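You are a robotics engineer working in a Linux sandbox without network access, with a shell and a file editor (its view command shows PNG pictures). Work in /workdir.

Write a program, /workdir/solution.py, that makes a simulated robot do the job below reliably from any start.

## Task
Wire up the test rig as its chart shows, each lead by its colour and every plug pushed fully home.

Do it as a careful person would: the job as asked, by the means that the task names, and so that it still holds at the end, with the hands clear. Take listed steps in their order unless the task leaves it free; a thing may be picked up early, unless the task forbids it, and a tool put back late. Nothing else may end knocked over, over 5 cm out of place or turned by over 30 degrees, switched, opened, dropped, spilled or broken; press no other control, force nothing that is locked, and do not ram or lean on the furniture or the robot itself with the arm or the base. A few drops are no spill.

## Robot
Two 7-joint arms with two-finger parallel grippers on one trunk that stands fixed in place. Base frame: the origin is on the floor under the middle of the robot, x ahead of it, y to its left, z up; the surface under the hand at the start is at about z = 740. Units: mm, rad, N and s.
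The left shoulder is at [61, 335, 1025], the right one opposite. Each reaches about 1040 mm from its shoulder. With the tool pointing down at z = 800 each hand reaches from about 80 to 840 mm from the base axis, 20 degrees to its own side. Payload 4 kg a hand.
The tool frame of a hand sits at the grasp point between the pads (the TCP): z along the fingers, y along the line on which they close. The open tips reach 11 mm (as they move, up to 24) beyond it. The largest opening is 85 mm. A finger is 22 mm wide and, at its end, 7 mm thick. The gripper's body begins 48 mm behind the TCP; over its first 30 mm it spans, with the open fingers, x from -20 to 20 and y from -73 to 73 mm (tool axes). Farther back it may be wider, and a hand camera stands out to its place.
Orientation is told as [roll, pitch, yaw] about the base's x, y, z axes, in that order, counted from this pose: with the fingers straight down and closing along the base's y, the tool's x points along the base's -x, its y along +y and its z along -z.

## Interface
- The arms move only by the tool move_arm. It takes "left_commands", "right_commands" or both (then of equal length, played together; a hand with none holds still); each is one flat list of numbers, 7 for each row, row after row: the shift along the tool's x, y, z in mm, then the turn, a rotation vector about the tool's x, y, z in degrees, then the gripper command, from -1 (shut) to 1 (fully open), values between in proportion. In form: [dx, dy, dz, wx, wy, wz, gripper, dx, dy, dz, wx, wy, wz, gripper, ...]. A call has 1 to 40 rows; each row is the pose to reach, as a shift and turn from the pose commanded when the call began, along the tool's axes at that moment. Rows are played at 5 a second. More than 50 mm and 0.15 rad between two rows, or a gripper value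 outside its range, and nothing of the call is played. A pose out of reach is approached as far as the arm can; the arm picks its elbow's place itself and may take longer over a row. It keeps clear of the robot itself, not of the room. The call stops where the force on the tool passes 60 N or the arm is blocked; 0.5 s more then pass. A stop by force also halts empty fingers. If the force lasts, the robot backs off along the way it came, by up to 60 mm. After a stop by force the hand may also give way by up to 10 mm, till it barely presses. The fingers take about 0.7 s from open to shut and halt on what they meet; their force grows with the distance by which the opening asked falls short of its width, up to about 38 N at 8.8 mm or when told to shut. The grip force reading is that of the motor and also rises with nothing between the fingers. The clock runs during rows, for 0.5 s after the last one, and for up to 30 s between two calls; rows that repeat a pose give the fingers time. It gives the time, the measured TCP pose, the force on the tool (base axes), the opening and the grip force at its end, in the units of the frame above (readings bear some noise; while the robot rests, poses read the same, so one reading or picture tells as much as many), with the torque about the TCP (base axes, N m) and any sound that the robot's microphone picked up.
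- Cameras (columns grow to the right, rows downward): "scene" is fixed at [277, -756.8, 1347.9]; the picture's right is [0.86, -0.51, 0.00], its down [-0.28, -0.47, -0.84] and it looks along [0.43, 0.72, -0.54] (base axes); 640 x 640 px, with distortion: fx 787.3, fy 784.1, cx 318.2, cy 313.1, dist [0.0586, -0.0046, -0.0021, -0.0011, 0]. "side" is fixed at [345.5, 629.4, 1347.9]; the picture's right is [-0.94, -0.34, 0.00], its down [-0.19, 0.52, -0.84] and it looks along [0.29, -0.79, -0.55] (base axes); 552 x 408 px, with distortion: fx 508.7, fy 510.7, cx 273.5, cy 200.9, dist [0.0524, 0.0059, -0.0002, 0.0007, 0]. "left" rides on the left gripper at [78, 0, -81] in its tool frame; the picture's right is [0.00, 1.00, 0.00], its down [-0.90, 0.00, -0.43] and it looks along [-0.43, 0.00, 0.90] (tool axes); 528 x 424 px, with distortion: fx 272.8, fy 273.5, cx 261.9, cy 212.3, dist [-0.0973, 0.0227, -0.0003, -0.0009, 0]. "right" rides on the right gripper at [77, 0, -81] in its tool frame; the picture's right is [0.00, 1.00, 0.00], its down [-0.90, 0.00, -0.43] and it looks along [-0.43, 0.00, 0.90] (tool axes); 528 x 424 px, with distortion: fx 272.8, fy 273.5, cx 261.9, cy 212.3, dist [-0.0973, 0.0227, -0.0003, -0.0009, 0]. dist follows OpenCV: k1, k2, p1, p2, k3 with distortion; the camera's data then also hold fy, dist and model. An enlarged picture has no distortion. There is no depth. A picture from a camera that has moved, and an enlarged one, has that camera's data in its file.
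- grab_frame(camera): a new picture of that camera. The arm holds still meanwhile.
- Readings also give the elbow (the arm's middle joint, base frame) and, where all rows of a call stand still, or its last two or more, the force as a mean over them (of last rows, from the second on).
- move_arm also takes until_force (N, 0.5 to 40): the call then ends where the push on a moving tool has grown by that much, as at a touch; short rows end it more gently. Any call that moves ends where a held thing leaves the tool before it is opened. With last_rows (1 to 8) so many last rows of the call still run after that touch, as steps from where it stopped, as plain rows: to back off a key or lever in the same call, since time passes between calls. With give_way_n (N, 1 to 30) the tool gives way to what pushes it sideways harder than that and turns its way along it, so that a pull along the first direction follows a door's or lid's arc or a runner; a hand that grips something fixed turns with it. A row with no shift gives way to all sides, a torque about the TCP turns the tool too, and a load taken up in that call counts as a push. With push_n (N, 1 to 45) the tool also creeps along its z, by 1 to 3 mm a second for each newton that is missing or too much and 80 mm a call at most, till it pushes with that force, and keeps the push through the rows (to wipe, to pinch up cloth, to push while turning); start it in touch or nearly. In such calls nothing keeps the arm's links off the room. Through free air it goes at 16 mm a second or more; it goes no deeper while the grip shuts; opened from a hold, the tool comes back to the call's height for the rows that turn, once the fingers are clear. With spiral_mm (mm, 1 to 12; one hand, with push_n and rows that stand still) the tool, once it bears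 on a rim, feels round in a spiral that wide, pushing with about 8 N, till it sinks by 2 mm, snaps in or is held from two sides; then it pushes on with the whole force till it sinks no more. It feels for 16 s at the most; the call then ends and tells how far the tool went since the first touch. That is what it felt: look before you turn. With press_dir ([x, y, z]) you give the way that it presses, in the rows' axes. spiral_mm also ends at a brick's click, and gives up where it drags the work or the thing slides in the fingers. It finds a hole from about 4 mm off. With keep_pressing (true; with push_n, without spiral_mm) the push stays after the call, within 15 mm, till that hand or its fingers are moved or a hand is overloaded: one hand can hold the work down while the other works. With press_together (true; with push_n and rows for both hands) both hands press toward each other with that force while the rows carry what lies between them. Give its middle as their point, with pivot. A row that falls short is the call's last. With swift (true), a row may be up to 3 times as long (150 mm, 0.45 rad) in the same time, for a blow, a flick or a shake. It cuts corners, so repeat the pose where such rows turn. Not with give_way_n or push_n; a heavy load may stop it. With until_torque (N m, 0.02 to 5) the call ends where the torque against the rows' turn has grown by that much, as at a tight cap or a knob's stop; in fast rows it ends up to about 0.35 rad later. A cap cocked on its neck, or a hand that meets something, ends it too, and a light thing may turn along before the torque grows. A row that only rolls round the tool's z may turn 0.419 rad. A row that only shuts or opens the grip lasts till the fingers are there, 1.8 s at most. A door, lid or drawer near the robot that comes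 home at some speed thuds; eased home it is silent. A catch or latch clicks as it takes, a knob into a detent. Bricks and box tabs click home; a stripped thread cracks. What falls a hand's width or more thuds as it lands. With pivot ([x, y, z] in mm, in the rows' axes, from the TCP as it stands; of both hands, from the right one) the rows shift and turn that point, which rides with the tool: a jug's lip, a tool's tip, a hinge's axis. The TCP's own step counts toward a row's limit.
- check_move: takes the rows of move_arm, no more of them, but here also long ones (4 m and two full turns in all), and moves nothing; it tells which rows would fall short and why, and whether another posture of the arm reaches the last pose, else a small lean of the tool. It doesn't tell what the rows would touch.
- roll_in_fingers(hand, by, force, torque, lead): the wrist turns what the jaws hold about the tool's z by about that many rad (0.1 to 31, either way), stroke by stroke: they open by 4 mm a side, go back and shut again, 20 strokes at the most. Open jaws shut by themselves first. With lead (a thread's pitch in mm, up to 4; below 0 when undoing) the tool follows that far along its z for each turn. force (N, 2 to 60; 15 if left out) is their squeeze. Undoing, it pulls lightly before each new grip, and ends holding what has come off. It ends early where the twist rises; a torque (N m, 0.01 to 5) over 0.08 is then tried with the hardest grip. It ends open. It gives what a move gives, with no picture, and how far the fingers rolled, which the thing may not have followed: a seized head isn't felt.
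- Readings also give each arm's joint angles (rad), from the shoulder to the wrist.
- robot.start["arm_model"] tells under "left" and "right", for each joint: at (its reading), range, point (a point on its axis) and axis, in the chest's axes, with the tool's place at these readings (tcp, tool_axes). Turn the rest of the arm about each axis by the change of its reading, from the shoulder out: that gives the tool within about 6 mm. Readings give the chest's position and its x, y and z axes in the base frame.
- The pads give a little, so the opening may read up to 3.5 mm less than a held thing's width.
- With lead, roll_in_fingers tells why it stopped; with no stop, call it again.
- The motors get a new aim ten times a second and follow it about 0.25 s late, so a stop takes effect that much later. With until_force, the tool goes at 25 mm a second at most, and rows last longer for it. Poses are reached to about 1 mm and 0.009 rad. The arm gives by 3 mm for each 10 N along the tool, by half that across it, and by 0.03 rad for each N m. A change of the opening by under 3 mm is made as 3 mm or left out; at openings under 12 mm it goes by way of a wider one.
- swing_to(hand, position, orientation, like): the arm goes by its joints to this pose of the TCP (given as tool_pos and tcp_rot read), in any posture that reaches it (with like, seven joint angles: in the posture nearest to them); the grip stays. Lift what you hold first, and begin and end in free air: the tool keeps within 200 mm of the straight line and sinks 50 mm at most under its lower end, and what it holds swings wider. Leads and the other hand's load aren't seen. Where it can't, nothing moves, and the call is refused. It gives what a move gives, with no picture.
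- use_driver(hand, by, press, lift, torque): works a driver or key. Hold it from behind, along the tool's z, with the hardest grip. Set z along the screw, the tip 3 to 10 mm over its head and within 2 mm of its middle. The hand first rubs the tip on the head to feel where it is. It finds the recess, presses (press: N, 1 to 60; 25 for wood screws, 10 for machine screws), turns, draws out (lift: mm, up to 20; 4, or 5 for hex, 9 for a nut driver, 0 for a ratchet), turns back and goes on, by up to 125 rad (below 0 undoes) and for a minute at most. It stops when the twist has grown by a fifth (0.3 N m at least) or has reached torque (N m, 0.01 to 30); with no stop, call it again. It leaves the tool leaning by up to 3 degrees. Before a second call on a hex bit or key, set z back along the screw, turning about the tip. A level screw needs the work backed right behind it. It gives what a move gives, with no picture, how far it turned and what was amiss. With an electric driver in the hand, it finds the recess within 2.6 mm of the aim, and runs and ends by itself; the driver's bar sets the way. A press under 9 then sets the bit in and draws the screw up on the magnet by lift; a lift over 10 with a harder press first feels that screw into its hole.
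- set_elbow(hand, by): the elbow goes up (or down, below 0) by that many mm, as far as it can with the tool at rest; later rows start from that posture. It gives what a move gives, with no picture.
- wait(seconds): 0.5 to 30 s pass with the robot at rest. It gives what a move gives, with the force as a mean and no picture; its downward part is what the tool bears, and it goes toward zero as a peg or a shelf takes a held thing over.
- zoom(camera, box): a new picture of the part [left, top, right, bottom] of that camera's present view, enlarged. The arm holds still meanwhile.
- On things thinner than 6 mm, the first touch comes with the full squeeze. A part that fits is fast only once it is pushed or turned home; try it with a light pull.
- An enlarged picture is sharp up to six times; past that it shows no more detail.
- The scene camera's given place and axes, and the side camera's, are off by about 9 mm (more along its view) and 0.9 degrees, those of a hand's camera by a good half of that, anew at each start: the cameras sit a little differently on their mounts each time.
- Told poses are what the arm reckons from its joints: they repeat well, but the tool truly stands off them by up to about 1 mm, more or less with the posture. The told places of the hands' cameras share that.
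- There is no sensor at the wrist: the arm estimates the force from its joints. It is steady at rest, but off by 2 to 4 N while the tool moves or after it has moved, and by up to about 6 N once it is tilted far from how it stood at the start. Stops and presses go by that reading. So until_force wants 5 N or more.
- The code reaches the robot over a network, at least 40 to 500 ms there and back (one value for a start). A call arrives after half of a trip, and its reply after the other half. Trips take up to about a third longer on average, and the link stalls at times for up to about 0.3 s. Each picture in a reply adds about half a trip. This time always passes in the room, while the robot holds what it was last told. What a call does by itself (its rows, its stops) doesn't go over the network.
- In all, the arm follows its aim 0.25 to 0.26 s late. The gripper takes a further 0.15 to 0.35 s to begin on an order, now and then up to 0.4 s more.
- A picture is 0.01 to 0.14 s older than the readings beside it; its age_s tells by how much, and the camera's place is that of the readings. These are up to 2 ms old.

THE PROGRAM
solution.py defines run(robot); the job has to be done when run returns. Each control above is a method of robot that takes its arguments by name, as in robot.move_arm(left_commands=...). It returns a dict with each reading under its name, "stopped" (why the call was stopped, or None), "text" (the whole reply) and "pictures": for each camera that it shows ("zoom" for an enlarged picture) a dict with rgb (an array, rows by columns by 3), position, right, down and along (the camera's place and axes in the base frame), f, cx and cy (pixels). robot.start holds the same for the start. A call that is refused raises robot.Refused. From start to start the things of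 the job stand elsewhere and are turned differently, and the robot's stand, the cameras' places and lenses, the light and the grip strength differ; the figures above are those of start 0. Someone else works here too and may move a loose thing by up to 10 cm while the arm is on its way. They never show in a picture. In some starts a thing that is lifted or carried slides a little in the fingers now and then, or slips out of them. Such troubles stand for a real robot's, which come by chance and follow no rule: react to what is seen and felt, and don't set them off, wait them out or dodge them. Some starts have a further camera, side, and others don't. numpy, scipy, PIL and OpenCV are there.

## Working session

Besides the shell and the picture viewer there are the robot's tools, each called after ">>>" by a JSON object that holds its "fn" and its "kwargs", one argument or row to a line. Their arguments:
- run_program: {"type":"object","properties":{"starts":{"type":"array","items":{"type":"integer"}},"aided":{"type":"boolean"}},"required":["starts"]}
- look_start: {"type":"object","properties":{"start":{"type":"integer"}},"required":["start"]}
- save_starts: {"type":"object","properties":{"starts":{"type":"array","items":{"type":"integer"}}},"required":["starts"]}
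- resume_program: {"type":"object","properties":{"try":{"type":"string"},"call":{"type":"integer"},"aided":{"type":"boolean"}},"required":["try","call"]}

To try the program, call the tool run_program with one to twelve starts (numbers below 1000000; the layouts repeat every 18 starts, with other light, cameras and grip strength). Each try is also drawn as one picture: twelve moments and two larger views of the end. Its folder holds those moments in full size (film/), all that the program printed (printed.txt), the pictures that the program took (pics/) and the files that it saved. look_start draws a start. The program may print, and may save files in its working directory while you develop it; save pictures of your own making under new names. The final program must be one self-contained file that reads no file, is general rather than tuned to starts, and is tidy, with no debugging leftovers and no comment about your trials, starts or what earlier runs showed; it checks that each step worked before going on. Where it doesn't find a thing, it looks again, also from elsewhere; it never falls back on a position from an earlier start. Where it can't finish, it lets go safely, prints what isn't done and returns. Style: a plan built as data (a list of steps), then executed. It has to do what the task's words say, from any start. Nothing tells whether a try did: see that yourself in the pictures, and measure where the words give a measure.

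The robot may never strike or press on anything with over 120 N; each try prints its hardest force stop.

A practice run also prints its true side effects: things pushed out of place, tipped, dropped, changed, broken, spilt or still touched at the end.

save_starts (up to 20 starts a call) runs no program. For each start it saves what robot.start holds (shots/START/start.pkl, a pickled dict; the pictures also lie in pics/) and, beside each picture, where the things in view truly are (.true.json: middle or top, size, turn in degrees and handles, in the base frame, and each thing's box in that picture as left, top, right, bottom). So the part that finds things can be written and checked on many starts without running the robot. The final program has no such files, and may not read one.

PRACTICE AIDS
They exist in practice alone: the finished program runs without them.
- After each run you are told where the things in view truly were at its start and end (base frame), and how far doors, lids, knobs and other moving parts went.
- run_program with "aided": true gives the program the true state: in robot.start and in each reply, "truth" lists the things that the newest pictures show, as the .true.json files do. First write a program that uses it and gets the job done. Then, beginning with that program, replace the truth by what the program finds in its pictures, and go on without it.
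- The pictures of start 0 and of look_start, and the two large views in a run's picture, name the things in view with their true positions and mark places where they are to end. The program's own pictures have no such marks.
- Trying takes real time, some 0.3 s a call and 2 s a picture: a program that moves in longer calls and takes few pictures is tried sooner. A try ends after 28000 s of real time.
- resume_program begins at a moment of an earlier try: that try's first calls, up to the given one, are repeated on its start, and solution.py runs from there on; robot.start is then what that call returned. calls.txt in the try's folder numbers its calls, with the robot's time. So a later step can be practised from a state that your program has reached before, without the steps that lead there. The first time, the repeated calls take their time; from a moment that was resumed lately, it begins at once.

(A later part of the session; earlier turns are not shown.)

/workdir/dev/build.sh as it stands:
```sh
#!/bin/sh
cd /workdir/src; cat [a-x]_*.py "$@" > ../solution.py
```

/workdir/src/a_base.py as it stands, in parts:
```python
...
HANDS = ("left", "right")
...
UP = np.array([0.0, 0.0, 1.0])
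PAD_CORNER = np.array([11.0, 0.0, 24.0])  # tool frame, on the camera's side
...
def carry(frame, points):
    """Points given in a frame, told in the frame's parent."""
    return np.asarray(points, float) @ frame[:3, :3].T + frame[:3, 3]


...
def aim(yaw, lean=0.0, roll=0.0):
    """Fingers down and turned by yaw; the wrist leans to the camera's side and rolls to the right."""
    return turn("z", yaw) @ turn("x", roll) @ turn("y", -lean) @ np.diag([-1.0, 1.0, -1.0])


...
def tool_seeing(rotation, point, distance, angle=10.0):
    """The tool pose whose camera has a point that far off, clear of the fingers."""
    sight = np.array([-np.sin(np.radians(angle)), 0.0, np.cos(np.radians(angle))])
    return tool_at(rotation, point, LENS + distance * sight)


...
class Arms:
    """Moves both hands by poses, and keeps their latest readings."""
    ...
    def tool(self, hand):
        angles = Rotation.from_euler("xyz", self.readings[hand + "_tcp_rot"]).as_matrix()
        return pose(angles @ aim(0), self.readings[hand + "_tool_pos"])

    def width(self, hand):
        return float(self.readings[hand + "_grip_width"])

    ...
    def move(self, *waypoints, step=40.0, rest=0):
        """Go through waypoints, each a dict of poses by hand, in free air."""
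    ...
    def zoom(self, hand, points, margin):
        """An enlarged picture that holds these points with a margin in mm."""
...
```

>>> {"fn": "run_program", "kwargs": {
  "starts": [145,1008,1029,1050,1069,1090,1111,1130,1151,1153,1174,1200]
}}

```text
start 145: the program ran to its end; ended at 550 s after 432 calls; force stops 0; side effects: none; picture: runs/029_start145/film.png
truly, at the start (base frame, mm): blue lead middle [829.0, -321.0, 743.0]; blue plug middle [787.0, -255.0, 745.0], turned 17.0 degrees; blue plug middle [827.0, -243.0, 745.0], turned 17.0 degrees; yellow lead middle [716.0, -294.0, 743.0]; yellow plug middle [689.0, -220.0, 745.0], turned 5.0 degrees; yellow plug middle [731.0, -217.0, 745.0], turned 5.0 degrees; orange lead middle [598.0, -225.0, 743.0]; orange plug middle [572.0, -151.0, 745.0], turned 4.0 degrees; orange plug middle [614.0, -148.0, 745.0], turned 4.0 degrees; green lead middle [720.0, 282.0, 742.0]; green plug middle [723.0, 208.0, 743.0], turned 20.0 degrees; green plug middle [763.0, 222.0, 743.0], turned 20.0 degrees; purple lead middle [526.0, 162.0, 742.0]; purple plug middle [535.0, 89.0, 743.0], turned 23.0 degrees; purple plug middle [574.0, 105.0, 743.0], turned 23.0 degrees
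truly, at the end (base frame, mm): blue lead middle [745.0, -81.0, 880.0]; blue plug middle [743.0, -134.0, 824.0], turned 16.0 degrees; blue plug middle [743.0, -45.0, 793.0], turned 58.0 degrees; yellow lead middle [717.0, -82.0, 880.0]; yellow plug middle [715.0, -134.0, 824.0], turned 22.0 degrees; yellow plug middle [715.0, -45.0, 793.0], turned 64.0 degrees; orange lead middle [688.0, -82.0, 880.0]; orange plug middle [687.0, -134.0, 824.0], turned 7.0 degrees; orange plug middle [687.0, -45.0, 794.0], turned 60.0 degrees; green lead middle [728.0, 90.0, 850.0]; green plug middle [755.0, 122.0, 808.0], turned -90.0 degrees; green plug middle [680.0, 106.0, 778.0], turned -88.0 degrees; purple lead middle [713.0, 56.0, 844.0]; purple plug middle [680.0, 76.0, 778.0], turned -90.0 degrees; purple plug middle [693.0, 9.0, 794.0], turned -90.0 degrees; motor heatsink middle [610.0, 500.0, 749.0], turned -90.0 degrees
blue: motor A to controller A
yellow: motor B to controller B
orange: motor C to controller C
purple: controller RX to receiver CH2
green: receiver CH1 to servo IN
done: all leads are plugged in as the chart shows

start 1008: the program ran to its end; ended at 609 s after 419 calls; force stops 0; side effects: none; picture: runs/029_start1008/film.png
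truly, at the start (base frame, mm): blue lead middle [808.0, -359.0, 743.0]; blue plug middle [824.0, -283.0, 745.0], turned -27.0 degrees; blue plug middle [862.0, -302.0, 745.0], turned -27.0 degrees; yellow lead middle [668.0, -389.0, 743.0]; yellow plug middle [677.0, -311.0, 745.0], turned -22.0 degrees; yellow plug middle [716.0, -326.0, 745.0], turned -22.0 degrees; orange lead middle [471.0, -233.0, 743.0]; orange plug middle [481.0, -156.0, 745.0], turned -23.0 degrees; orange plug middle [519.0, -172.0, 745.0], turned -23.0 degrees; green lead middle [711.0, 235.0, 742.0]; green plug middle [672.0, 171.0, 743.0], turned -14.0 degrees; green plug middle [713.0, 161.0, 743.0], turned -14.0 degrees; purple lead middle [468.0, 144.0, 742.0]; purple plug middle [488.0, 73.0, 743.0], turned 32.0 degrees; purple plug middle [523.0, 95.0, 743.0], turned 32.0 degrees; tail near stub axle middle [620.0, 625.0, 794.0], turned to 0.0 degrees (shut 0.0, open 360.0)
truly, at the end (base frame, mm): blue lead middle [695.0, -131.0, 880.0]; blue plug middle [693.0, -184.0, 823.0], turned 17.0 degrees; blue plug middle [693.0, -95.0, 794.0], turned 58.0 degrees; yellow lead middle [666.0, -132.0, 880.0]; yellow plug middle [665.0, -184.0, 824.0], turned 16.0 degrees; yellow plug middle [665.0, -95.0, 793.0], turned 59.0 degrees; orange lead middle [639.0, -132.0, 880.0]; orange plug middle [637.0, -184.0, 824.0], turned 3.0 degrees; orange plug middle [637.0, -95.0, 794.0], turned 53.0 degrees; green lead middle [676.0, 41.0, 851.0]; green plug middle [705.0, 72.0, 808.0], turned -90.0 degrees; green plug middle [630.0, 56.0, 778.0], turned -89.0 degrees; purple lead middle [661.0, 6.0, 846.0]; purple plug middle [630.0, 26.0, 778.0], turned -90.0 degrees; purple plug middle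 [643.0, -41.0, 794.0], turned -91.0 degrees; motor heatsink middle [560.0, 450.0, 749.0], turned -90.0 degrees
truly, parts that move: tail near stub axle turns from 0 (shut) to 360 (open) degrees: 0 at the start, 0 to 0 on the way, 0 at the end
blue: motor A to controller A
yellow: motor B to controller B
orange: motor C to controller C
purple: controller RX to receiver CH2
green: receiver CH1 to servo IN
done: all leads are plugged in as the chart shows

start 1029: the program ran to its end; ended at 457 s after 426 calls; force stops 0; side effects: none; picture: runs/029_start1029/film.png
truly, at the start (base frame, mm): blue lead middle [786.0, -311.0, 743.0]; blue plug middle [809.0, -236.0, 745.0], turned -33.0 degrees; blue plug middle [844.0, -259.0, 745.0], turned -33.0 degrees; yellow lead middle [690.0, -301.0, 743.0]; yellow plug middle [662.0, -228.0, 745.0], turned 5.0 degrees; yellow plug middle [704.0, -224.0, 745.0], turned 5.0 degrees; orange lead middle [567.0, -316.0, 743.0]; orange plug middle [542.0, -241.0, 745.0], turned 3.0 degrees; orange plug middle [584.0, -239.0, 745.0], turned 3.0 degrees; green lead middle [688.0, 296.0, 742.0]; green plug middle [694.0, 222.0, 743.0], turned 22.0 degrees; green plug middle [733.0, 237.0, 743.0], turned 22.0 degrees; purple lead middle [564.0, 303.0, 742.0]; purple plug middle [548.0, 231.0, 743.0], turned 4.0 degrees; purple plug middle [590.0, 234.0, 743.0], turned 4.0 degrees; wiring chart middle [870.0, 53.0, 873.0], turned -90.0 degrees
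truly, at the end (base frame, mm): blue lead middle [695.0, -81.0, 880.0]; blue plug middle [693.0, -134.0, 824.0], turned 16.0 degrees; blue plug middle [693.0, -45.0, 794.0], turned 55.0 degrees; yellow lead middle [666.0, -81.0, 880.0]; yellow plug middle [665.0, -134.0, 824.0], turned 7.0 degrees; yellow plug middle [665.0, -45.0, 794.0], turned 57.0 degrees; orange lead middle [636.0, -81.0, 880.0]; orange plug middle [637.0, -134.0, 824.0], turned 10.0 degrees; orange plug middle [637.0, -45.0, 794.0], turned 58.0 degrees; green lead middle [676.0, 91.0, 851.0]; green plug middle [705.0, 122.0, 808.0], turned -91.0 degrees; green plug middle [630.0, 106.0, 778.0], turned -89.0 degrees; purple lead middle [661.0, 57.0, 845.0]; purple plug middle [630.0, 77.0, 778.0], turned -89.0 degrees; purple plug middle [643.0, 9.0, 794.0], turned -90.0 degrees; motor heatsink middle [560.0, 500.0, 749.0], turned -90.0 degrees
blue: motor A to controller A
yellow: motor B to controller B
orange: motor C to controller C
purple: controller RX to receiver CH2
green: receiver CH1 to servo IN
done: all leads are plugged in as the chart shows

start 1050: the program ran to its end; ended at 468 s after 426 calls; force stops 0; side effects: none; picture: runs/029_start1050/film.png
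truly, at the start (base frame, mm): blue lead middle [769.0, -263.0, 743.0]; blue plug middle [757.0, -186.0, 745.0], turned -6.0 degrees; blue plug middle [799.0, -191.0, 745.0], turned -6.0 degrees; yellow lead middle [628.0, -254.0, 743.0]; yellow plug middle [640.0, -177.0, 745.0], turned -24.0 degrees; yellow plug middle [679.0, -194.0, 745.0], turned -24.0 degrees; orange lead middle [564.0, -244.0, 743.0]; orange plug middle [559.0, -166.0, 745.0], turned -12.0 degrees; orange plug middle [601.0, -174.0, 745.0], turned -12.0 degrees; green lead middle [696.0, 313.0, 742.0]; green plug middle [691.0, 239.0, 743.0], turned 13.0 degrees; green plug middle [732.0, 248.0, 743.0], turned 13.0 degrees; purple lead middle [527.0, 261.0, 742.0]; purple plug middle [514.0, 188.0, 743.0], turned 6.0 degrees; purple plug middle [556.0, 193.0, 743.0], turned 6.0 degrees; wiring chart middle [896.0, 116.0, 873.0], turned -101.0 degrees
truly, at the end (base frame, mm): blue lead middle [695.0, -31.0, 880.0]; blue plug middle [693.0, -84.0, 824.0], turned 17.0 degrees; blue plug middle [693.0, 5.0, 793.0], turned 57.0 degrees; yellow lead middle [666.0, -32.0, 880.0]; yellow plug middle [665.0, -84.0, 824.0], turned 16.0 degrees; yellow plug middle [665.0, 5.0, 793.0], turned 58.0 degrees; orange lead middle [637.0, -31.0, 880.0]; orange plug middle [637.0, -84.0, 824.0], turned 17.0 degrees; orange plug middle [637.0, 5.0, 794.0], turned 57.0 degrees; green lead middle [677.0, 141.0, 851.0]; green plug middle [705.0, 172.0, 808.0], turned -90.0 degrees; green plug middle [630.0, 156.0, 778.0], turned -89.0 degrees; purple lead middle [661.0, 106.0, 846.0]; purple plug middle [630.0, 126.0, 778.0], turned -89.0 degrees; purple plug middle [643.0, 59.0, 794.0], turned -90.0 degrees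; motor heatsink middle [560.0, 550.0, 749.0], turned -90.0 degrees
blue: motor A to controller A
yellow: motor B to controller B
orange: motor C to controller C
purple: controller RX to receiver CH2
green: receiver CH1 to servo IN
done: all leads are plugged in as the chart shows

start 1069: the program ran to its end; ended at 482 s after 443 calls; force stops 0; side effects: none; picture: runs/029_start1069/film.png
truly, at the start (base frame, mm): blue lead middle [752.0, -362.0, 743.0]; blue plug middle [753.0, -284.0, 745.0], turned -16.0 degrees; blue plug middle [793.0, -296.0, 745.0], turned -16.0 degrees; yellow lead middle [492.0, -306.0, 743.0]; yellow plug middle [471.0, -231.0, 745.0], turned 0.0 degrees; yellow plug middle [513.0, -231.0, 745.0], turned 1.0 degrees; orange lead middle [492.0, -378.0, 745.0]; orange plug middle [451.0, -310.0, 745.0], turned 16.0 degrees; orange plug middle [494.0, -301.0, 745.0], turned 13.0 degrees; green lead middle [639.0, 254.0, 742.0]; green plug middle [635.0, 180.0, 743.0], turned 14.0 degrees; green plug middle [675.0, 190.0, 743.0], turned 14.0 degrees; purple lead middle [410.0, 143.0, 742.0]; purple plug middle [429.0, 71.0, 743.0], turned 31.0 degrees; purple plug middle [465.0, 93.0, 743.0], turned 31.0 degrees
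truly, at the end (base frame, mm): blue lead middle [645.0, -132.0, 880.0]; blue plug middle [643.0, -184.0, 823.0], turned 16.0 degrees; blue plug middle [643.0, -95.0, 793.0], turned 57.0 degrees; yellow lead middle [617.0, -132.0, 880.0]; yellow plug middle [615.0, -184.0, 824.0], turned 4.0 degrees; yellow plug middle [615.0, -95.0, 794.0], turned 55.0 degrees; orange lead middle [585.0, -131.0, 880.0]; orange plug middle [587.0, -184.0, 824.0], turned -6.0 degrees; orange plug middle [587.0, -95.0, 794.0], turned 60.0 degrees; green lead middle [630.0, 38.0, 848.0]; green plug middle [655.0, 72.0, 808.0], turned -91.0 degrees; green plug middle [580.0, 56.0, 778.0], turned -89.0 degrees; purple lead middle [620.0, 5.0, 837.0]; purple plug middle [580.0, 26.0, 778.0], turned -89.0 degrees; purple plug middle [593.0, -41.0, 794.0], turned -90.0 degrees; motor heatsink middle [510.0, 450.0, 749.0], turned -90.0 degrees
blue: motor A to controller A
yellow: motor B to controller B
orange: motor C to controller C
purple: controller RX to receiver CH2
green: receiver CH1 to servo IN
setback: the orange lead is in the way of the yellow one
done: all leads are plugged in as the chart shows

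start 1090: the program ran to its end; ended at 548 s after 488 calls; force stops 0; side effects: none; picture: runs/029_start1090/film.png
truly, at the start (base frame, mm): blue lead middle [771.0, -268.0, 743.0]; blue plug middle [793.0, -193.0, 745.0], turned -32.0 degrees; blue plug middle [829.0, -215.0, 745.0], turned -32.0 degrees; yellow lead middle [627.0, -291.0, 743.0]; yellow plug middle [657.0, -218.0, 745.0], turned -38.0 degrees; yellow plug middle [690.0, -244.0, 745.0], turned -38.0 degrees; orange lead middle [529.0, -167.0, 743.0]; orange plug middle [471.0, -115.0, 745.0], turned 32.0 degrees; orange plug middle [506.0, -92.0, 745.0], turned 32.0 degrees; green lead middle [659.0, 289.0, 742.0]; green plug middle [687.0, 221.0, 743.0], turned 39.0 degrees; green plug middle [719.0, 247.0, 743.0], turned 39.0 degrees; purple lead middle [524.0, 201.0, 742.0]; purple plug middle [527.0, 127.0, 743.0], turned 18.0 degrees; purple plug middle [566.0, 140.0, 743.0], turned 18.0 degrees
truly, at the end (base frame, mm): blue lead middle [695.0, -31.0, 880.0]; blue plug middle [693.0, -84.0, 824.0], turned 17.0 degrees; blue plug middle [693.0, 5.0, 794.0], turned 57.0 degrees; yellow lead middle [667.0, -32.0, 880.0]; yellow plug middle [665.0, -84.0, 823.0], turned 16.0 degrees; yellow plug middle [665.0, 5.0, 794.0], turned 55.0 degrees; orange lead middle [639.0, -32.0, 880.0]; orange plug middle [637.0, -84.0, 824.0], turned 9.0 degrees; orange plug middle [637.0, 5.0, 794.0], turned 59.0 degrees; green lead middle [679.0, 138.0, 848.0]; green plug middle [705.0, 172.0, 808.0], turned -90.0 degrees; green plug middle [630.0, 156.0, 778.0], turned -90.0 degrees; purple lead middle [624.0, 95.0, 848.0]; purple plug middle [643.0, 59.0, 794.0], turned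 -90.0 degrees; purple plug middle [630.0, 126.0, 778.0], turned -89.0 degrees; motor heatsink middle [560.0, 550.0, 749.0], turned -90.0 degrees
blue: motor A to controller A
yellow: motor B to controller B
orange: motor C to controller C
purple: controller RX to receiver CH2
green: receiver CH1 to servo IN
setback: no purple plug hangs in sight
setback: no purple plug hangs in sight
setback: no purple plug hangs in sight
done: all leads are plugged in as the chart shows

start 1111: the program ran to its end; ended at 497 s after 435 calls; force stops 0; side effects: none; picture: runs/029_start1111/film.png
truly, at the start (base frame, mm): blue lead middle [804.0, -363.0, 743.0]; blue plug middle [779.0, -289.0, 745.0], turned 3.0 degrees; blue plug middle [821.0, -287.0, 745.0], turned 4.0 degrees; yellow lead middle [717.0, -407.0, 743.0]; yellow plug middle [698.0, -331.0, 745.0], turned -2.0 degrees; yellow plug middle [740.0, -333.0, 745.0], turned -1.0 degrees; orange lead middle [623.0, -260.0, 755.0]; orange plug middle [575.0, -204.0, 746.0], turned 29.0 degrees; orange plug middle [611.0, -183.0, 746.0], turned 29.0 degrees; green lead middle [797.0, 219.0, 742.0]; green plug middle [743.0, 167.0, 743.0], turned -29.0 degrees; green plug middle [780.0, 146.0, 743.0], turned -29.0 degrees; purple lead middle [575.0, 140.0, 742.0]; purple plug middle [583.0, 66.0, 743.0], turned 22.0 degrees; purple plug middle [620.0, 82.0, 743.0], turned 21.0 degrees
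truly, at the end (base frame, mm): blue lead middle [744.0, -131.0, 880.0]; blue plug middle [743.0, -184.0, 824.0], turned 18.0 degrees; blue plug middle [743.0, -95.0, 793.0], turned 60.0 degrees; yellow lead middle [716.0, -131.0, 880.0]; yellow plug middle [715.0, -184.0, 824.0], turned 8.0 degrees; yellow plug middle [715.0, -95.0, 794.0], turned 58.0 degrees; orange lead middle [670.0, -130.0, 877.0]; orange plug middle [687.0, -184.0, 824.0], turned -6.0 degrees; orange plug middle [687.0, -95.0, 794.0], turned 58.0 degrees; green lead middle [724.0, 41.0, 852.0]; green plug middle [755.0, 72.0, 808.0], turned -91.0 degrees; green plug middle [680.0, 57.0, 778.0], turned -89.0 degrees; purple lead middle [710.0, 7.0, 847.0]; purple plug middle [680.0, 27.0, 778.0], turned -89.0 degrees; purple plug middle [693.0, -41.0, 794.0], turned -89.0 degrees; motor heatsink middle [610.0, 450.0, 749.0], turned -90.0 degrees
blue: motor A to controller A
yellow: motor B to controller B
orange: motor C to controller C
purple: controller RX to receiver CH2
green: receiver CH1 to servo IN
done: all leads are plugged in as the chart shows

start 1130: the program ran to its end; ended at 563 s after 463 calls; force stops 0; side effects: none; picture: runs/029_start1130/film.png
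truly, at the start (base frame, mm): blue lead middle [743.0, -455.0, 743.0]; blue plug middle [713.0, -383.0, 745.0], turned 7.0 degrees; blue plug middle [755.0, -378.0, 745.0], turned 7.0 degrees; yellow lead middle [616.0, -449.0, 743.0]; yellow plug middle [614.0, -370.0, 745.0], turned -14.0 degrees; yellow plug middle [655.0, -380.0, 745.0], turned -14.0 degrees; orange lead middle [440.0, -334.0, 743.0]; orange plug middle [396.0, -269.0, 745.0], turned 18.0 degrees; orange plug middle [436.0, -256.0, 745.0], turned 18.0 degrees; green lead middle [735.0, 127.0, 742.0]; green plug middle [679.0, 79.0, 743.0], turned -32.0 degrees; green plug middle [715.0, 56.0, 743.0], turned -32.0 degrees; purple lead middle [445.0, 73.0, 742.0]; purple plug middle [461.0, 1.0, 743.0], turned 28.0 degrees; purple plug middle [498.0, 21.0, 743.0], turned 28.0 degrees; car wheel middle [690.0, 371.0, 774.0], turned -90.0 degrees
truly, at the end (base frame, mm): blue lead middle [645.0, -182.0, 880.0]; blue plug middle [643.0, -234.0, 823.0], turned 18.0 degrees; blue plug middle [643.0, -145.0, 793.0], turned 56.0 degrees; yellow lead middle [615.0, -182.0, 880.0]; yellow plug middle [615.0, -234.0, 823.0], turned 17.0 degrees; yellow plug middle [615.0, -145.0, 793.0], turned 55.0 degrees; orange lead middle [589.0, -183.0, 880.0]; orange plug middle [587.0, -234.0, 824.0], turned 4.0 degrees; orange plug middle [587.0, -145.0, 794.0], turned 54.0 degrees; green lead middle [624.0, -10.0, 852.0]; green plug middle [655.0, 22.0, 808.0], turned -91.0 degrees; green plug middle [580.0, 6.0, 778.0], turned -90.0 degrees; purple lead middle [610.0, -44.0, 847.0]; purple plug middle [580.0, -24.0, 778.0], turned -89.0 degrees; purple plug middle [593.0, -91.0, 795.0], turned -90.0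 degrees; motor heatsink middle [510.0, 400.0, 749.0], turned -90.0 degrees
blue: motor A to controller A
yellow: motor B to controller B
orange: motor C to controller C
purple: controller RX to receiver CH2
green: receiver CH1 to servo IN
done: all leads are plugged in as the chart shows

start 1151: the program ran to its end; ended at 493 s after 412 calls; force stops 0; side effects: none; picture: runs/029_start1151/film.png
truly, at the start (base frame, mm): blue lead middle [720.0, -294.0, 743.0]; blue plug middle [693.0, -221.0, 745.0], turned 5.0 degrees; blue plug middle [735.0, -217.0, 745.0], turned 5.0 degrees; yellow lead middle [579.0, -260.0, 743.0]; yellow plug middle [588.0, -183.0, 745.0], turned -23.0 degrees; yellow plug middle [627.0, -199.0, 745.0], turned -22.0 degrees; orange lead middle [417.0, -235.0, 743.0]; orange plug middle [443.0, -161.0, 745.0], turned -35.0 degrees; orange plug middle [478.0, -185.0, 745.0], turned -35.0 degrees; green lead middle [637.0, 304.0, 742.0]; green plug middle [614.0, 233.0, 743.0], turned -1.0 degrees; green plug middle [656.0, 232.0, 743.0], turned -1.0 degrees; purple lead middle [512.0, 327.0, 742.0]; purple plug middle [510.0, 253.0, 743.0], turned 14.0 degrees; purple plug middle [551.0, 263.0, 743.0], turned 14.0 degrees; wiring chart middle [870.0, 88.0, 873.0], turned -85.0 degrees
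truly, at the end (base frame, mm): blue lead middle [645.0, -31.0, 880.0]; blue plug middle [643.0, -84.0, 824.0], turned 15.0 degrees; blue plug middle [643.0, 5.0, 794.0], turned 55.0 degrees; yellow lead middle [616.0, -31.0, 880.0]; yellow plug middle [615.0, -84.0, 824.0], turned 17.0 degrees; yellow plug middle [615.0, 5.0, 794.0], turned 55.0 degrees; orange lead middle [587.0, -32.0, 880.0]; orange plug middle [587.0, -84.0, 824.0], turned 7.0 degrees; orange plug middle [587.0, 5.0, 794.0], turned 55.0 degrees; green lead middle [626.0, 140.0, 851.0]; green plug middle [655.0, 172.0, 808.0], turned -90.0 degrees; green plug middle [580.0, 156.0, 778.0], turned -90.0 degrees; purple lead middle [611.0, 107.0, 845.0]; purple plug middle [580.0, 126.0, 778.0], turned -90.0 degrees; purple plug middle [593.0, 59.0, 794.0], turned -91.0 degrees; motor heatsink middle [510.0, 550.0, 749.0], turned -90.0 degrees
blue: motor A to controller A
yellow: motor B to controller B
orange: motor C to controller C
purple: controller RX to receiver CH2
green: receiver CH1 to servo IN
done: all leads are plugged in as the chart shows

start 1153: the program ran to its end; ended at 493 s after 417 calls; force stops 0; side effects: none; picture: runs/029_start1153/film.png
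truly, at the start (base frame, mm): blue lead middle [829.0, -321.0, 743.0]; blue plug middle [787.0, -255.0, 745.0], turned 17.0 degrees; blue plug middle [827.0, -243.0, 745.0], turned 17.0 degrees; yellow lead middle [716.0, -294.0, 743.0]; yellow plug middle [689.0, -220.0, 745.0], turned 5.0 degrees; yellow plug middle [731.0, -217.0, 745.0], turned 5.0 degrees; orange lead middle [598.0, -225.0, 743.0]; orange plug middle [572.0, -151.0, 745.0], turned 4.0 degrees; orange plug middle [614.0, -148.0, 745.0], turned 4.0 degrees; green lead middle [720.0, 282.0, 742.0]; green plug middle [723.0, 208.0, 743.0], turned 20.0 degrees; green plug middle [763.0, 222.0, 743.0], turned 20.0 degrees; purple lead middle [526.0, 162.0, 742.0]; purple plug middle [535.0, 89.0, 743.0], turned 23.0 degrees; purple plug middle [574.0, 105.0, 743.0], turned 23.0 degrees
truly, at the end (base frame, mm): blue lead middle [745.0, -81.0, 880.0]; blue plug middle [743.0, -134.0, 824.0], turned 16.0 degrees; blue plug middle [743.0, -45.0, 793.0], turned 57.0 degrees; yellow lead middle [715.0, -81.0, 880.0]; yellow plug middle [715.0, -134.0, 824.0], turned 17.0 degrees; yellow plug middle [715.0, -45.0, 793.0], turned 56.0 degrees; orange lead middle [688.0, -82.0, 880.0]; orange plug middle [687.0, -134.0, 824.0], turned 9.0 degrees; orange plug middle [687.0, -45.0, 794.0], turned 56.0 degrees; green lead middle [723.0, 90.0, 852.0]; green plug middle [755.0, 122.0, 808.0], turned -90.0 degrees; green plug middle [680.0, 106.0, 778.0], turned -89.0 degrees; purple lead middle [710.0, 55.0, 847.0]; purple plug middle [680.0, 76.0, 778.0], turned -91.0 degrees; purple plug middle [693.0, 9.0, 794.0], turned -91.0 degrees; motor heatsink middle [610.0, 500.0, 749.0], turned -90.0 degrees
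blue: motor A to controller A
yellow: motor B to controller B
orange: motor C to controller C
purple: controller RX to receiver CH2
green: receiver CH1 to servo IN
done: all leads are plugged in as the chart shows

start 1174: the program ran to its end; ended at 455 s after 431 calls; force stops 0; side effects: none; picture: runs/029_start1174/film.png
truly, at the start (base frame, mm): blue lead middle [796.0, -353.0, 743.0]; blue plug middle [761.0, -284.0, 745.0], turned 11.0 degrees; blue plug middle [802.0, -275.0, 745.0], turned 12.0 degrees; yellow lead middle [662.0, -299.0, 743.0]; yellow plug middle [643.0, -223.0, 745.0], turned -1.0 degrees; yellow plug middle [685.0, -224.0, 745.0], turned -1.0 degrees; orange lead middle [481.0, -280.0, 743.0]; orange plug middle [511.0, -207.0, 745.0], turned -38.0 degrees; orange plug middle [544.0, -233.0, 745.0], turned -38.0 degrees; green lead middle [713.0, 288.0, 742.0]; green plug middle [696.0, 216.0, 743.0], turned 3.0 degrees; green plug middle [737.0, 219.0, 743.0], turned 3.0 degrees; purple lead middle [523.0, 283.0, 742.0]; purple plug middle [521.0, 209.0, 743.0], turned 15.0 degrees; purple plug middle [562.0, 220.0, 743.0], turned 15.0 degrees
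truly, at the end (base frame, mm): blue lead middle [694.0, -81.0, 880.0]; blue plug middle [693.0, -134.0, 823.0], turned 21.0 degrees; blue plug middle [693.0, -45.0, 793.0], turned 62.0 degrees; yellow lead middle [666.0, -81.0, 880.0]; yellow plug middle [665.0, -134.0, 824.0], turned 18.0 degrees; yellow plug middle [665.0, -45.0, 793.0], turned 59.0 degrees; orange lead middle [639.0, -81.0, 880.0]; orange plug middle [637.0, -134.0, 824.0], turned 10.0 degrees; orange plug middle [637.0, -45.0, 793.0], turned 59.0 degrees; green lead middle [679.0, 89.0, 849.0]; green plug middle [705.0, 122.0, 808.0], turned -91.0 degrees; green plug middle [630.0, 106.0, 778.0], turned -90.0 degrees; purple lead middle [664.0, 56.0, 843.0]; purple plug middle [630.0, 76.0, 778.0], turned -90.0 degrees; purple plug middle [643.0, 9.0, 794.0], turned -90.0 degrees; motor heatsink middle [560.0, 500.0, 749.0], turned -90.0 degrees
blue: motor A to controller A
yellow: motor B to controller B
orange: motor C to controller C
purple: controller RX to receiver CH2
green: receiver CH1 to servo IN
done: all leads are plugged in as the chart shows

start 1200: the program ran to its end; ended at 546 s after 452 calls; force stops 0; side effects: none; picture: runs/029_start1200/film.png
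truly, at the start (base frame, mm): blue lead middle [721.0, -309.0, 743.0]; blue plug middle [679.0, -243.0, 745.0], turned 18.0 degrees; blue plug middle [719.0, -230.0, 745.0], turned 18.0 degrees; yellow lead middle [503.0, -171.0, 743.0]; yellow plug middle [477.0, -97.0, 745.0], turned 4.0 degrees; yellow plug middle [519.0, -94.0, 745.0], turned 4.0 degrees; orange lead middle [502.0, -306.0, 743.0]; orange plug middle [505.0, -229.0, 748.0], turned -18.0 degrees; orange plug middle [547.0, -241.0, 745.0], turned -20.0 degrees; green lead middle [780.0, 302.0, 742.0]; green plug middle [756.0, 232.0, 743.0], turned -2.0 degrees; green plug middle [798.0, 231.0, 743.0], turned -2.0 degrees; purple lead middle [512.0, 300.0, 742.0]; purple plug middle [499.0, 228.0, 743.0], turned 6.0 degrees; purple plug middle [541.0, 232.0, 743.0], turned 6.0 degrees; wiring chart middle [855.0, -32.0, 873.0], turned -92.0 degrees
truly, at the end (base frame, mm): blue lead middle [645.0, -31.0, 880.0]; blue plug middle [643.0, -83.0, 824.0], turned 18.0 degrees; blue plug middle [643.0, 5.0, 793.0], turned 55.0 degrees; yellow lead middle [614.0, -32.0, 880.0]; yellow plug middle [615.0, -84.0, 824.0], turned 4.0 degrees; yellow plug middle [615.0, 5.0, 793.0], turned 56.0 degrees; orange lead middle [589.0, -32.0, 880.0]; orange plug middle [587.0, -84.0, 823.0], turned 15.0 degrees; orange plug middle [587.0, 5.0, 793.0], turned 53.0 degrees; green lead middle [628.0, 140.0, 850.0]; green plug middle [655.0, 172.0, 808.0], turned -90.0 degrees; green plug middle [580.0, 156.0, 778.0], turned -90.0 degrees; purple lead middle [612.0, 107.0, 844.0]; purple plug middle [580.0, 126.0, 778.0], turned -89.0 degrees; purple plug middle [593.0, 59.0, 794.0], turned -91.0 degrees;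 motor heatsink middle [510.0, 550.0, 749.0], turned -90.0 degrees
blue: motor A to controller A
yellow: motor B to controller B
orange: motor C to controller C
purple: controller RX to receiver CH2
green: receiver CH1 to servo IN
done: all leads are plugged in as the chart shows
```

View /workdir/runs/029_start1090/film.png

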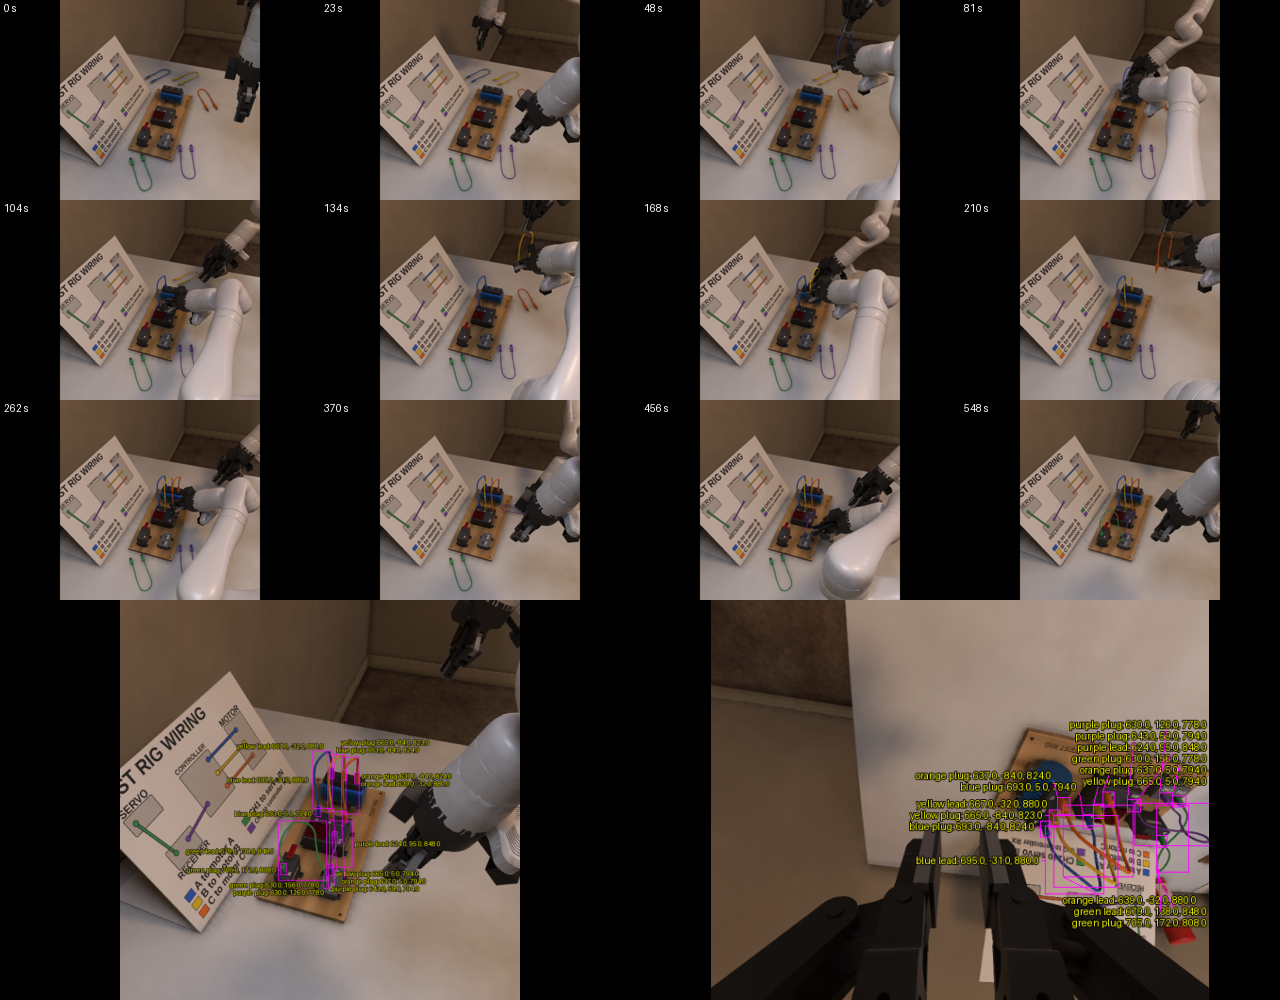

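```bash
cd /workdir && cp solution.py dev/final_029.py && ls runs/029_start1090 && ls runs/029_start1090/pics | wc -l && sed -n 255,345p runs/029_start1090/calls.txt | cut -c1-150
```

```text
calls.txt
film
film.png
pics
printed.txt
solution.py
228
255 262.3 s move_arm
256 263.3 s move_arm
257 264.1 s move_arm
258 264.9 s move_arm
259 265.7 s move_arm
260 266.4 s move_arm
261 267.2 s move_arm
262 268.1 s move_arm
263 268.9 s move_arm
264 269.7 s move_arm
265 270.5 s move_arm
266 271.3 s move_arm
267 272.3 s move_arm
268 273.9 s move_arm
269 275.1 s move_arm
270 278.4 s move_arm
271 278.6 s zoom
272 278.8 s check_move
273 281.6 s move_arm
274 281.7 s zoom
275 282.7 s move_arm
276 285.4 s move_arm
277 286.4 s move_arm
278 288.6 s move_arm
279 291.2 s move_arm
280 292.6 s move_arm
281 295.6 s move_arm
282 296.6 s move_arm
283 296.9 s zoom
284 298.8 s check_move
285 300.1 s move_arm
286 300.2 s zoom
287 301.2 s check_move
288 303.0 s move_arm
289 304.6 s move_arm
290 306.1 s move_arm
291 307.3 s move_arm
292 311.5 s move_arm
293 312.5 s move_arm
294 312.6 s zoom
295 314.5 s move_arm
296 314.6 s zoom
297 317.0 s move_arm
298 317.1 s zoom
299 320.9 s move_arm
300 321.9 s move_arm
301 322.0 s zoom
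302 323.8 s move_arm
303 323.9 s zoom
304 326.2 s move_arm
305 326.4 s zoom
306 330.3 s move_arm
307 331.3 s move_arm
308 331.4 s zoom
309 333.2 s move_arm
310 333.3 s zoom
311 335.5 s move_arm
312 335.6 s zoom
313 339.2 s move_arm
314 339.3 s grab_frame
315 340.9 s move_arm
316 344.7 s move_arm
317 346.5 s move_arm
318 350.7 s move_arm
319 352.3 s move_arm
320 353.6 s move_arm
321 356.0 s move_arm
322 356.1 s zoom
323 358.6 s move_arm
324 358.7 s zoom
325 361.5 s move_arm
326 361.6 s zoom
327 361.9 s check_move
328 365.1 s move_arm
329 365.2 s zoom
330 366.2 s move_arm
331 368.8 s move_arm
332 369.8 s move_arm
333 371.8 s move_arm
334 374.4 s move_arm
335 375.6 s move_arm
336 378.6 s move_arm
337 379.6 s move_arm
338 379.6 s zoom
339 380.7 s check_move
340 382.3 s move_arm
341 382.4 s zoom
342 382.9 s check_move
343 384.8 s move_arm
344 386.5 s move_arm
345 388.4 s move_arm
```

```bash
cd /workdir && ls runs/029_start1090/pics | grep png | sed -n 60,95p | tr '\n' ' '; cat dev/mp.py; grep -c -E "zoom|grab_frame" runs/029_start1090/calls.txt; grep -n -E "zoom|grab_frame" runs/029_start1090/calls.txt | awk '{print NR": "$0}' | sed -n 55,85p
```

```text
261_zoom.png 283_zoom.png 284_zoom.png 306_zoom.png 309_zoom.png 319_zoom.png 322_zoom.png 331_zoom.png 333_zoom.png 335_zoom.png 338_zoom.png 340_zoom.png 342_zoom.png 346_zoom.png 348_zoom.png 350_zoom.png 352_left.png 361_zoom.png 363_zoom.png 365_zoom.png 368_zoom.png 378_zoom.png 381_zoom.png 391_zoom.png 394_zoom.png 399_zoom.png 400_zoom.png 401_zoom.png 402_zoom.png 406_zoom.png 409_zoom.png 410_zoom.png 423_zoom.png 424_zoom.png 443_zoom.png 444_zoom.png import sys,pickle,cv2,numpy as np,os
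cols=int(sys.argv[1]); sz=int(sys.argv[2]); ims=[]
for f in sys.argv[3:]:
    im=pickle.load(open(f,'rb'))['pic']['rgb'][:,:,::-1] if f.endswith('pkl') else cv2.imread(f)
    im=cv2.resize(im,(sz,int(sz*424/528)),interpolation=cv2.INTER_AREA); im=(255*(im/255.)**.8).astype(np.uint8)
    cv2.putText(im,os.path.basename(f)[:-4],(4,14),0,0.45,(0,255,0),1); ims.append(im)
while len(ims)%cols: ims.append(ims[0]*0)
cv2.imwrite('/workdir/tmp/m.png',np.vstack([np.hstack(ims[i:i+cols]) for i in range(0,len(ims),cols)]))
110
55: 228:228 238.3 s zoom
56: 229:229 238.5 s zoom
57: 250:250 258.0 s zoom
58: 251:251 258.1 s zoom
59: 271:271 278.6 s zoom
60: 274:274 281.7 s zoom
61: 283:283 296.9 s zoom
62: 286:286 300.2 s zoom
63: 294:294 312.6 s zoom
64: 296:296 314.6 s zoom
65: 298:298 317.1 s zoom
66: 301:301 322.0 s zoom
67: 303:303 323.9 s zoom
68: 305:305 326.4 s zoom
69: 308:308 331.4 s zoom
70: 310:310 333.3 s zoom
71: 312:312 335.6 s zoom
72: 314:314 339.3 s grab_frame
73: 322:322 356.1 s zoom
74: 324:324 358.7 s zoom
75: 326:326 361.6 s zoom
76: 329:329 365.2 s zoom
77: 338:338 379.6 s zoom
78: 341:341 382.4 s zoom
79: 350:350 396.6 s zoom
80: 353:353 400.6 s zoom
81: 358:358 407.2 s zoom
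82: 359:359 407.4 s zoom
83: 360:360 407.7 s zoom
84: 361:361 407.8 s zoom
85: 364:364 412.4 s zoom
```

```bash
cd /workdir/runs/029_start1090/pics && python3 /workdir/dev/mp.py 4 400 306_zoom.png 309_zoom.png 319_zoom.png 322_zoom.png 331_zoom.png 333_zoom.png 335_zoom.png 338_zoom.png 340_zoom.png 342_zoom.png 346_zoom.png 348_zoom.png 350_zoom.png 352_left.png 361_zoom.png 363_zoom.png
```

```text
(no output)
```

View /workdir/tmp/m.png

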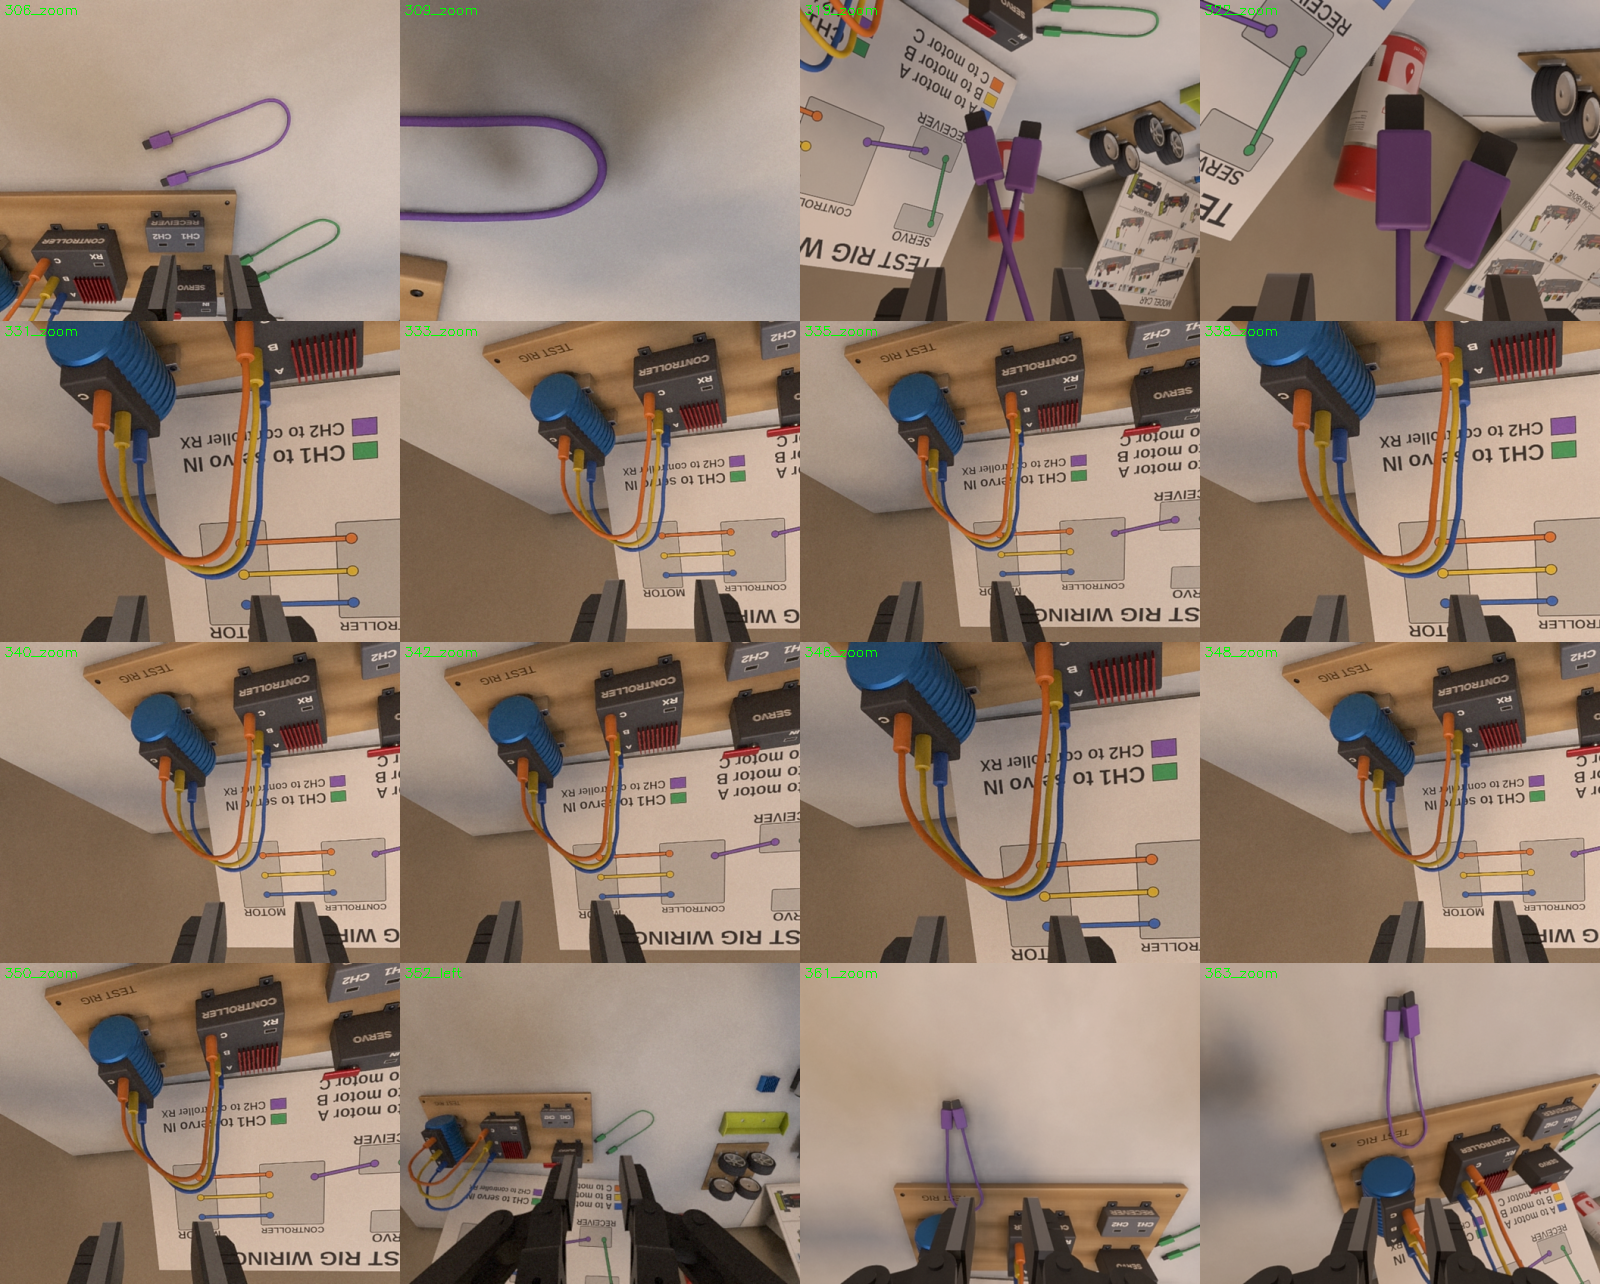

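```bash
cd /workdir && cat > src/z_peek.py <<'EOF'


def run(robot):
    arms = Arms(robot)
    for hand in HANDS:
        print(hand, arms.tool(hand).round(2), arms.width(hand))
    for cam in ("scene", "side", "left", "right"):
        try:
            robot.grab_frame(camera=cam)
        except Exception as e:
            print(e)
    arms.zoom("right", carry(arms.tool("right"), [10, 0, 20]), 50)
    for cam in ("scene", "side"):
        try:
            p = robot.grab_frame(camera=cam)["pictures"][cam]
            d = carry(arms.tool("right"), [0, 0, 20]) - np.array(p["position"])
            u = p["cx"] + p["f"] * (d @ p["right"]) / (d @ p["along"]); v = p["cy"] + p["f"] * (d @ p["down"]) / (d @ p["along"])
            H, W = p["rgb"].shape[:2]
            u = np.clip(u, 80, W - 80); v = np.clip(v, 80, H - 80)
            robot.zoom(camera=cam, box=[int(u - 80), int(v - 80), int(u + 80), int(v + 80)])
        except Exception as e:
            print(e)
    corner = carry(arms.tool("right"), PAD_CORNER)
    arms.opening["left"] = 26
    arms.move({"left": tool_seeing(aim(-50, 50), corner - 20 * UP, 260, 15)}, rest=2)
    arms.zoom("left", corner, 100)
EOF
dev/build.sh z_peek.py
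```

```text
(no output)
```

>>> {"fn": "resume_program", "kwargs": {
  "try": "029_start1090",
  "call": 294
}}

```text
start 1090: the program ran to its end; ended at 316 s after 11 calls; force stops 0; side effects: rig purple a is still touched; rig purple b is still touched; picture: runs/030_start1090/film.png
truly, at the start (base frame, mm): blue lead middle [771.0, -268.0, 743.0]; blue plug middle [793.0, -193.0, 745.0], turned -32.0 degrees; blue plug middle [829.0, -215.0, 745.0], turned -32.0 degrees; yellow lead middle [627.0, -291.0, 743.0]; yellow plug middle [657.0, -218.0, 745.0], turned -38.0 degrees; yellow plug middle [690.0, -244.0, 745.0], turned -38.0 degrees; orange lead middle [529.0, -167.0, 743.0]; orange plug middle [471.0, -115.0, 745.0], turned 32.0 degrees; orange plug middle [506.0, -92.0, 745.0], turned 32.0 degrees; green lead middle [659.0, 289.0, 742.0]; green plug middle [687.0, 221.0, 743.0], turned 39.0 degrees; green plug middle [719.0, 247.0, 743.0], turned 39.0 degrees; purple lead middle [524.0, 201.0, 742.0]; purple plug middle [527.0, 127.0, 743.0], turned 18.0 degrees; purple plug middle [566.0, 140.0, 743.0], turned 18.0 degrees
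truly, at the end (base frame, mm): blue lead middle [695.0, -31.0, 880.0]; blue plug middle [693.0, -84.0, 824.0], turned 17.0 degrees; blue plug middle [693.0, 5.0, 794.0], turned 57.0 degrees; yellow lead middle [667.0, -32.0, 880.0]; yellow plug middle [665.0, -84.0, 823.0], turned 16.0 degrees; yellow plug middle [665.0, 5.0, 794.0], turned 55.0 degrees; orange lead middle [639.0, -32.0, 880.0]; orange plug middle [637.0, -84.0, 824.0], turned 9.0 degrees; orange plug middle [637.0, 5.0, 794.0], turned 59.0 degrees; green lead middle [659.0, 289.0, 742.0]; green plug middle [687.0, 221.0, 743.0], turned 39.0 degrees; green plug middle [719.0, 247.0, 743.0], turned 39.0 degrees; purple lead middle [613.0, -37.0, 1121.0]; purple plug middle [556.0, -20.0, 1084.0], turned -90.0 degrees; purple plug middle [562.0, -17.0, 1079.0], turned -95.0 degrees; wiring chart middle [892.0, 81.0, 873.0], turned -95.0 degrees
left [[-6.200e-01  3.000e-01  7.200e-01  5.028e+02]
 [ 1.900e-01  9.600e-01 -2.200e-01  1.960e+01]
 [-7.600e-01 -0.000e+00 -6.500e-01  9.816e+02]
 [ 0.000e+00  0.000e+00  0.000e+00  1.000e+00]] 25.9
right [[-9.9000e-01  0.0000e+00  1.4000e-01  5.6290e+02]
 [ 5.0000e-02  9.4000e-01  3.4000e-01 -2.8500e+01]
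 [-1.3000e-01  3.4000e-01 -9.3000e-01  1.1092e+03]
 [ 0.0000e+00  0.0000e+00  0.0000e+00  1.0000e+00]] 11.3
```

```bash
cd /workdir/runs/030_start1090/pics && ls *.png | tail -12 && python3 /workdir/dev/mp.py 3 520 $(ls *.png | tail -9)
```

```text
332_zoom.png
333_scene.png
334_side.png
335_left.png
336_right.png
337_zoom.png
338_scene.png
339_zoom.png
340_side.png
341_zoom.png
343_zoom.png
```

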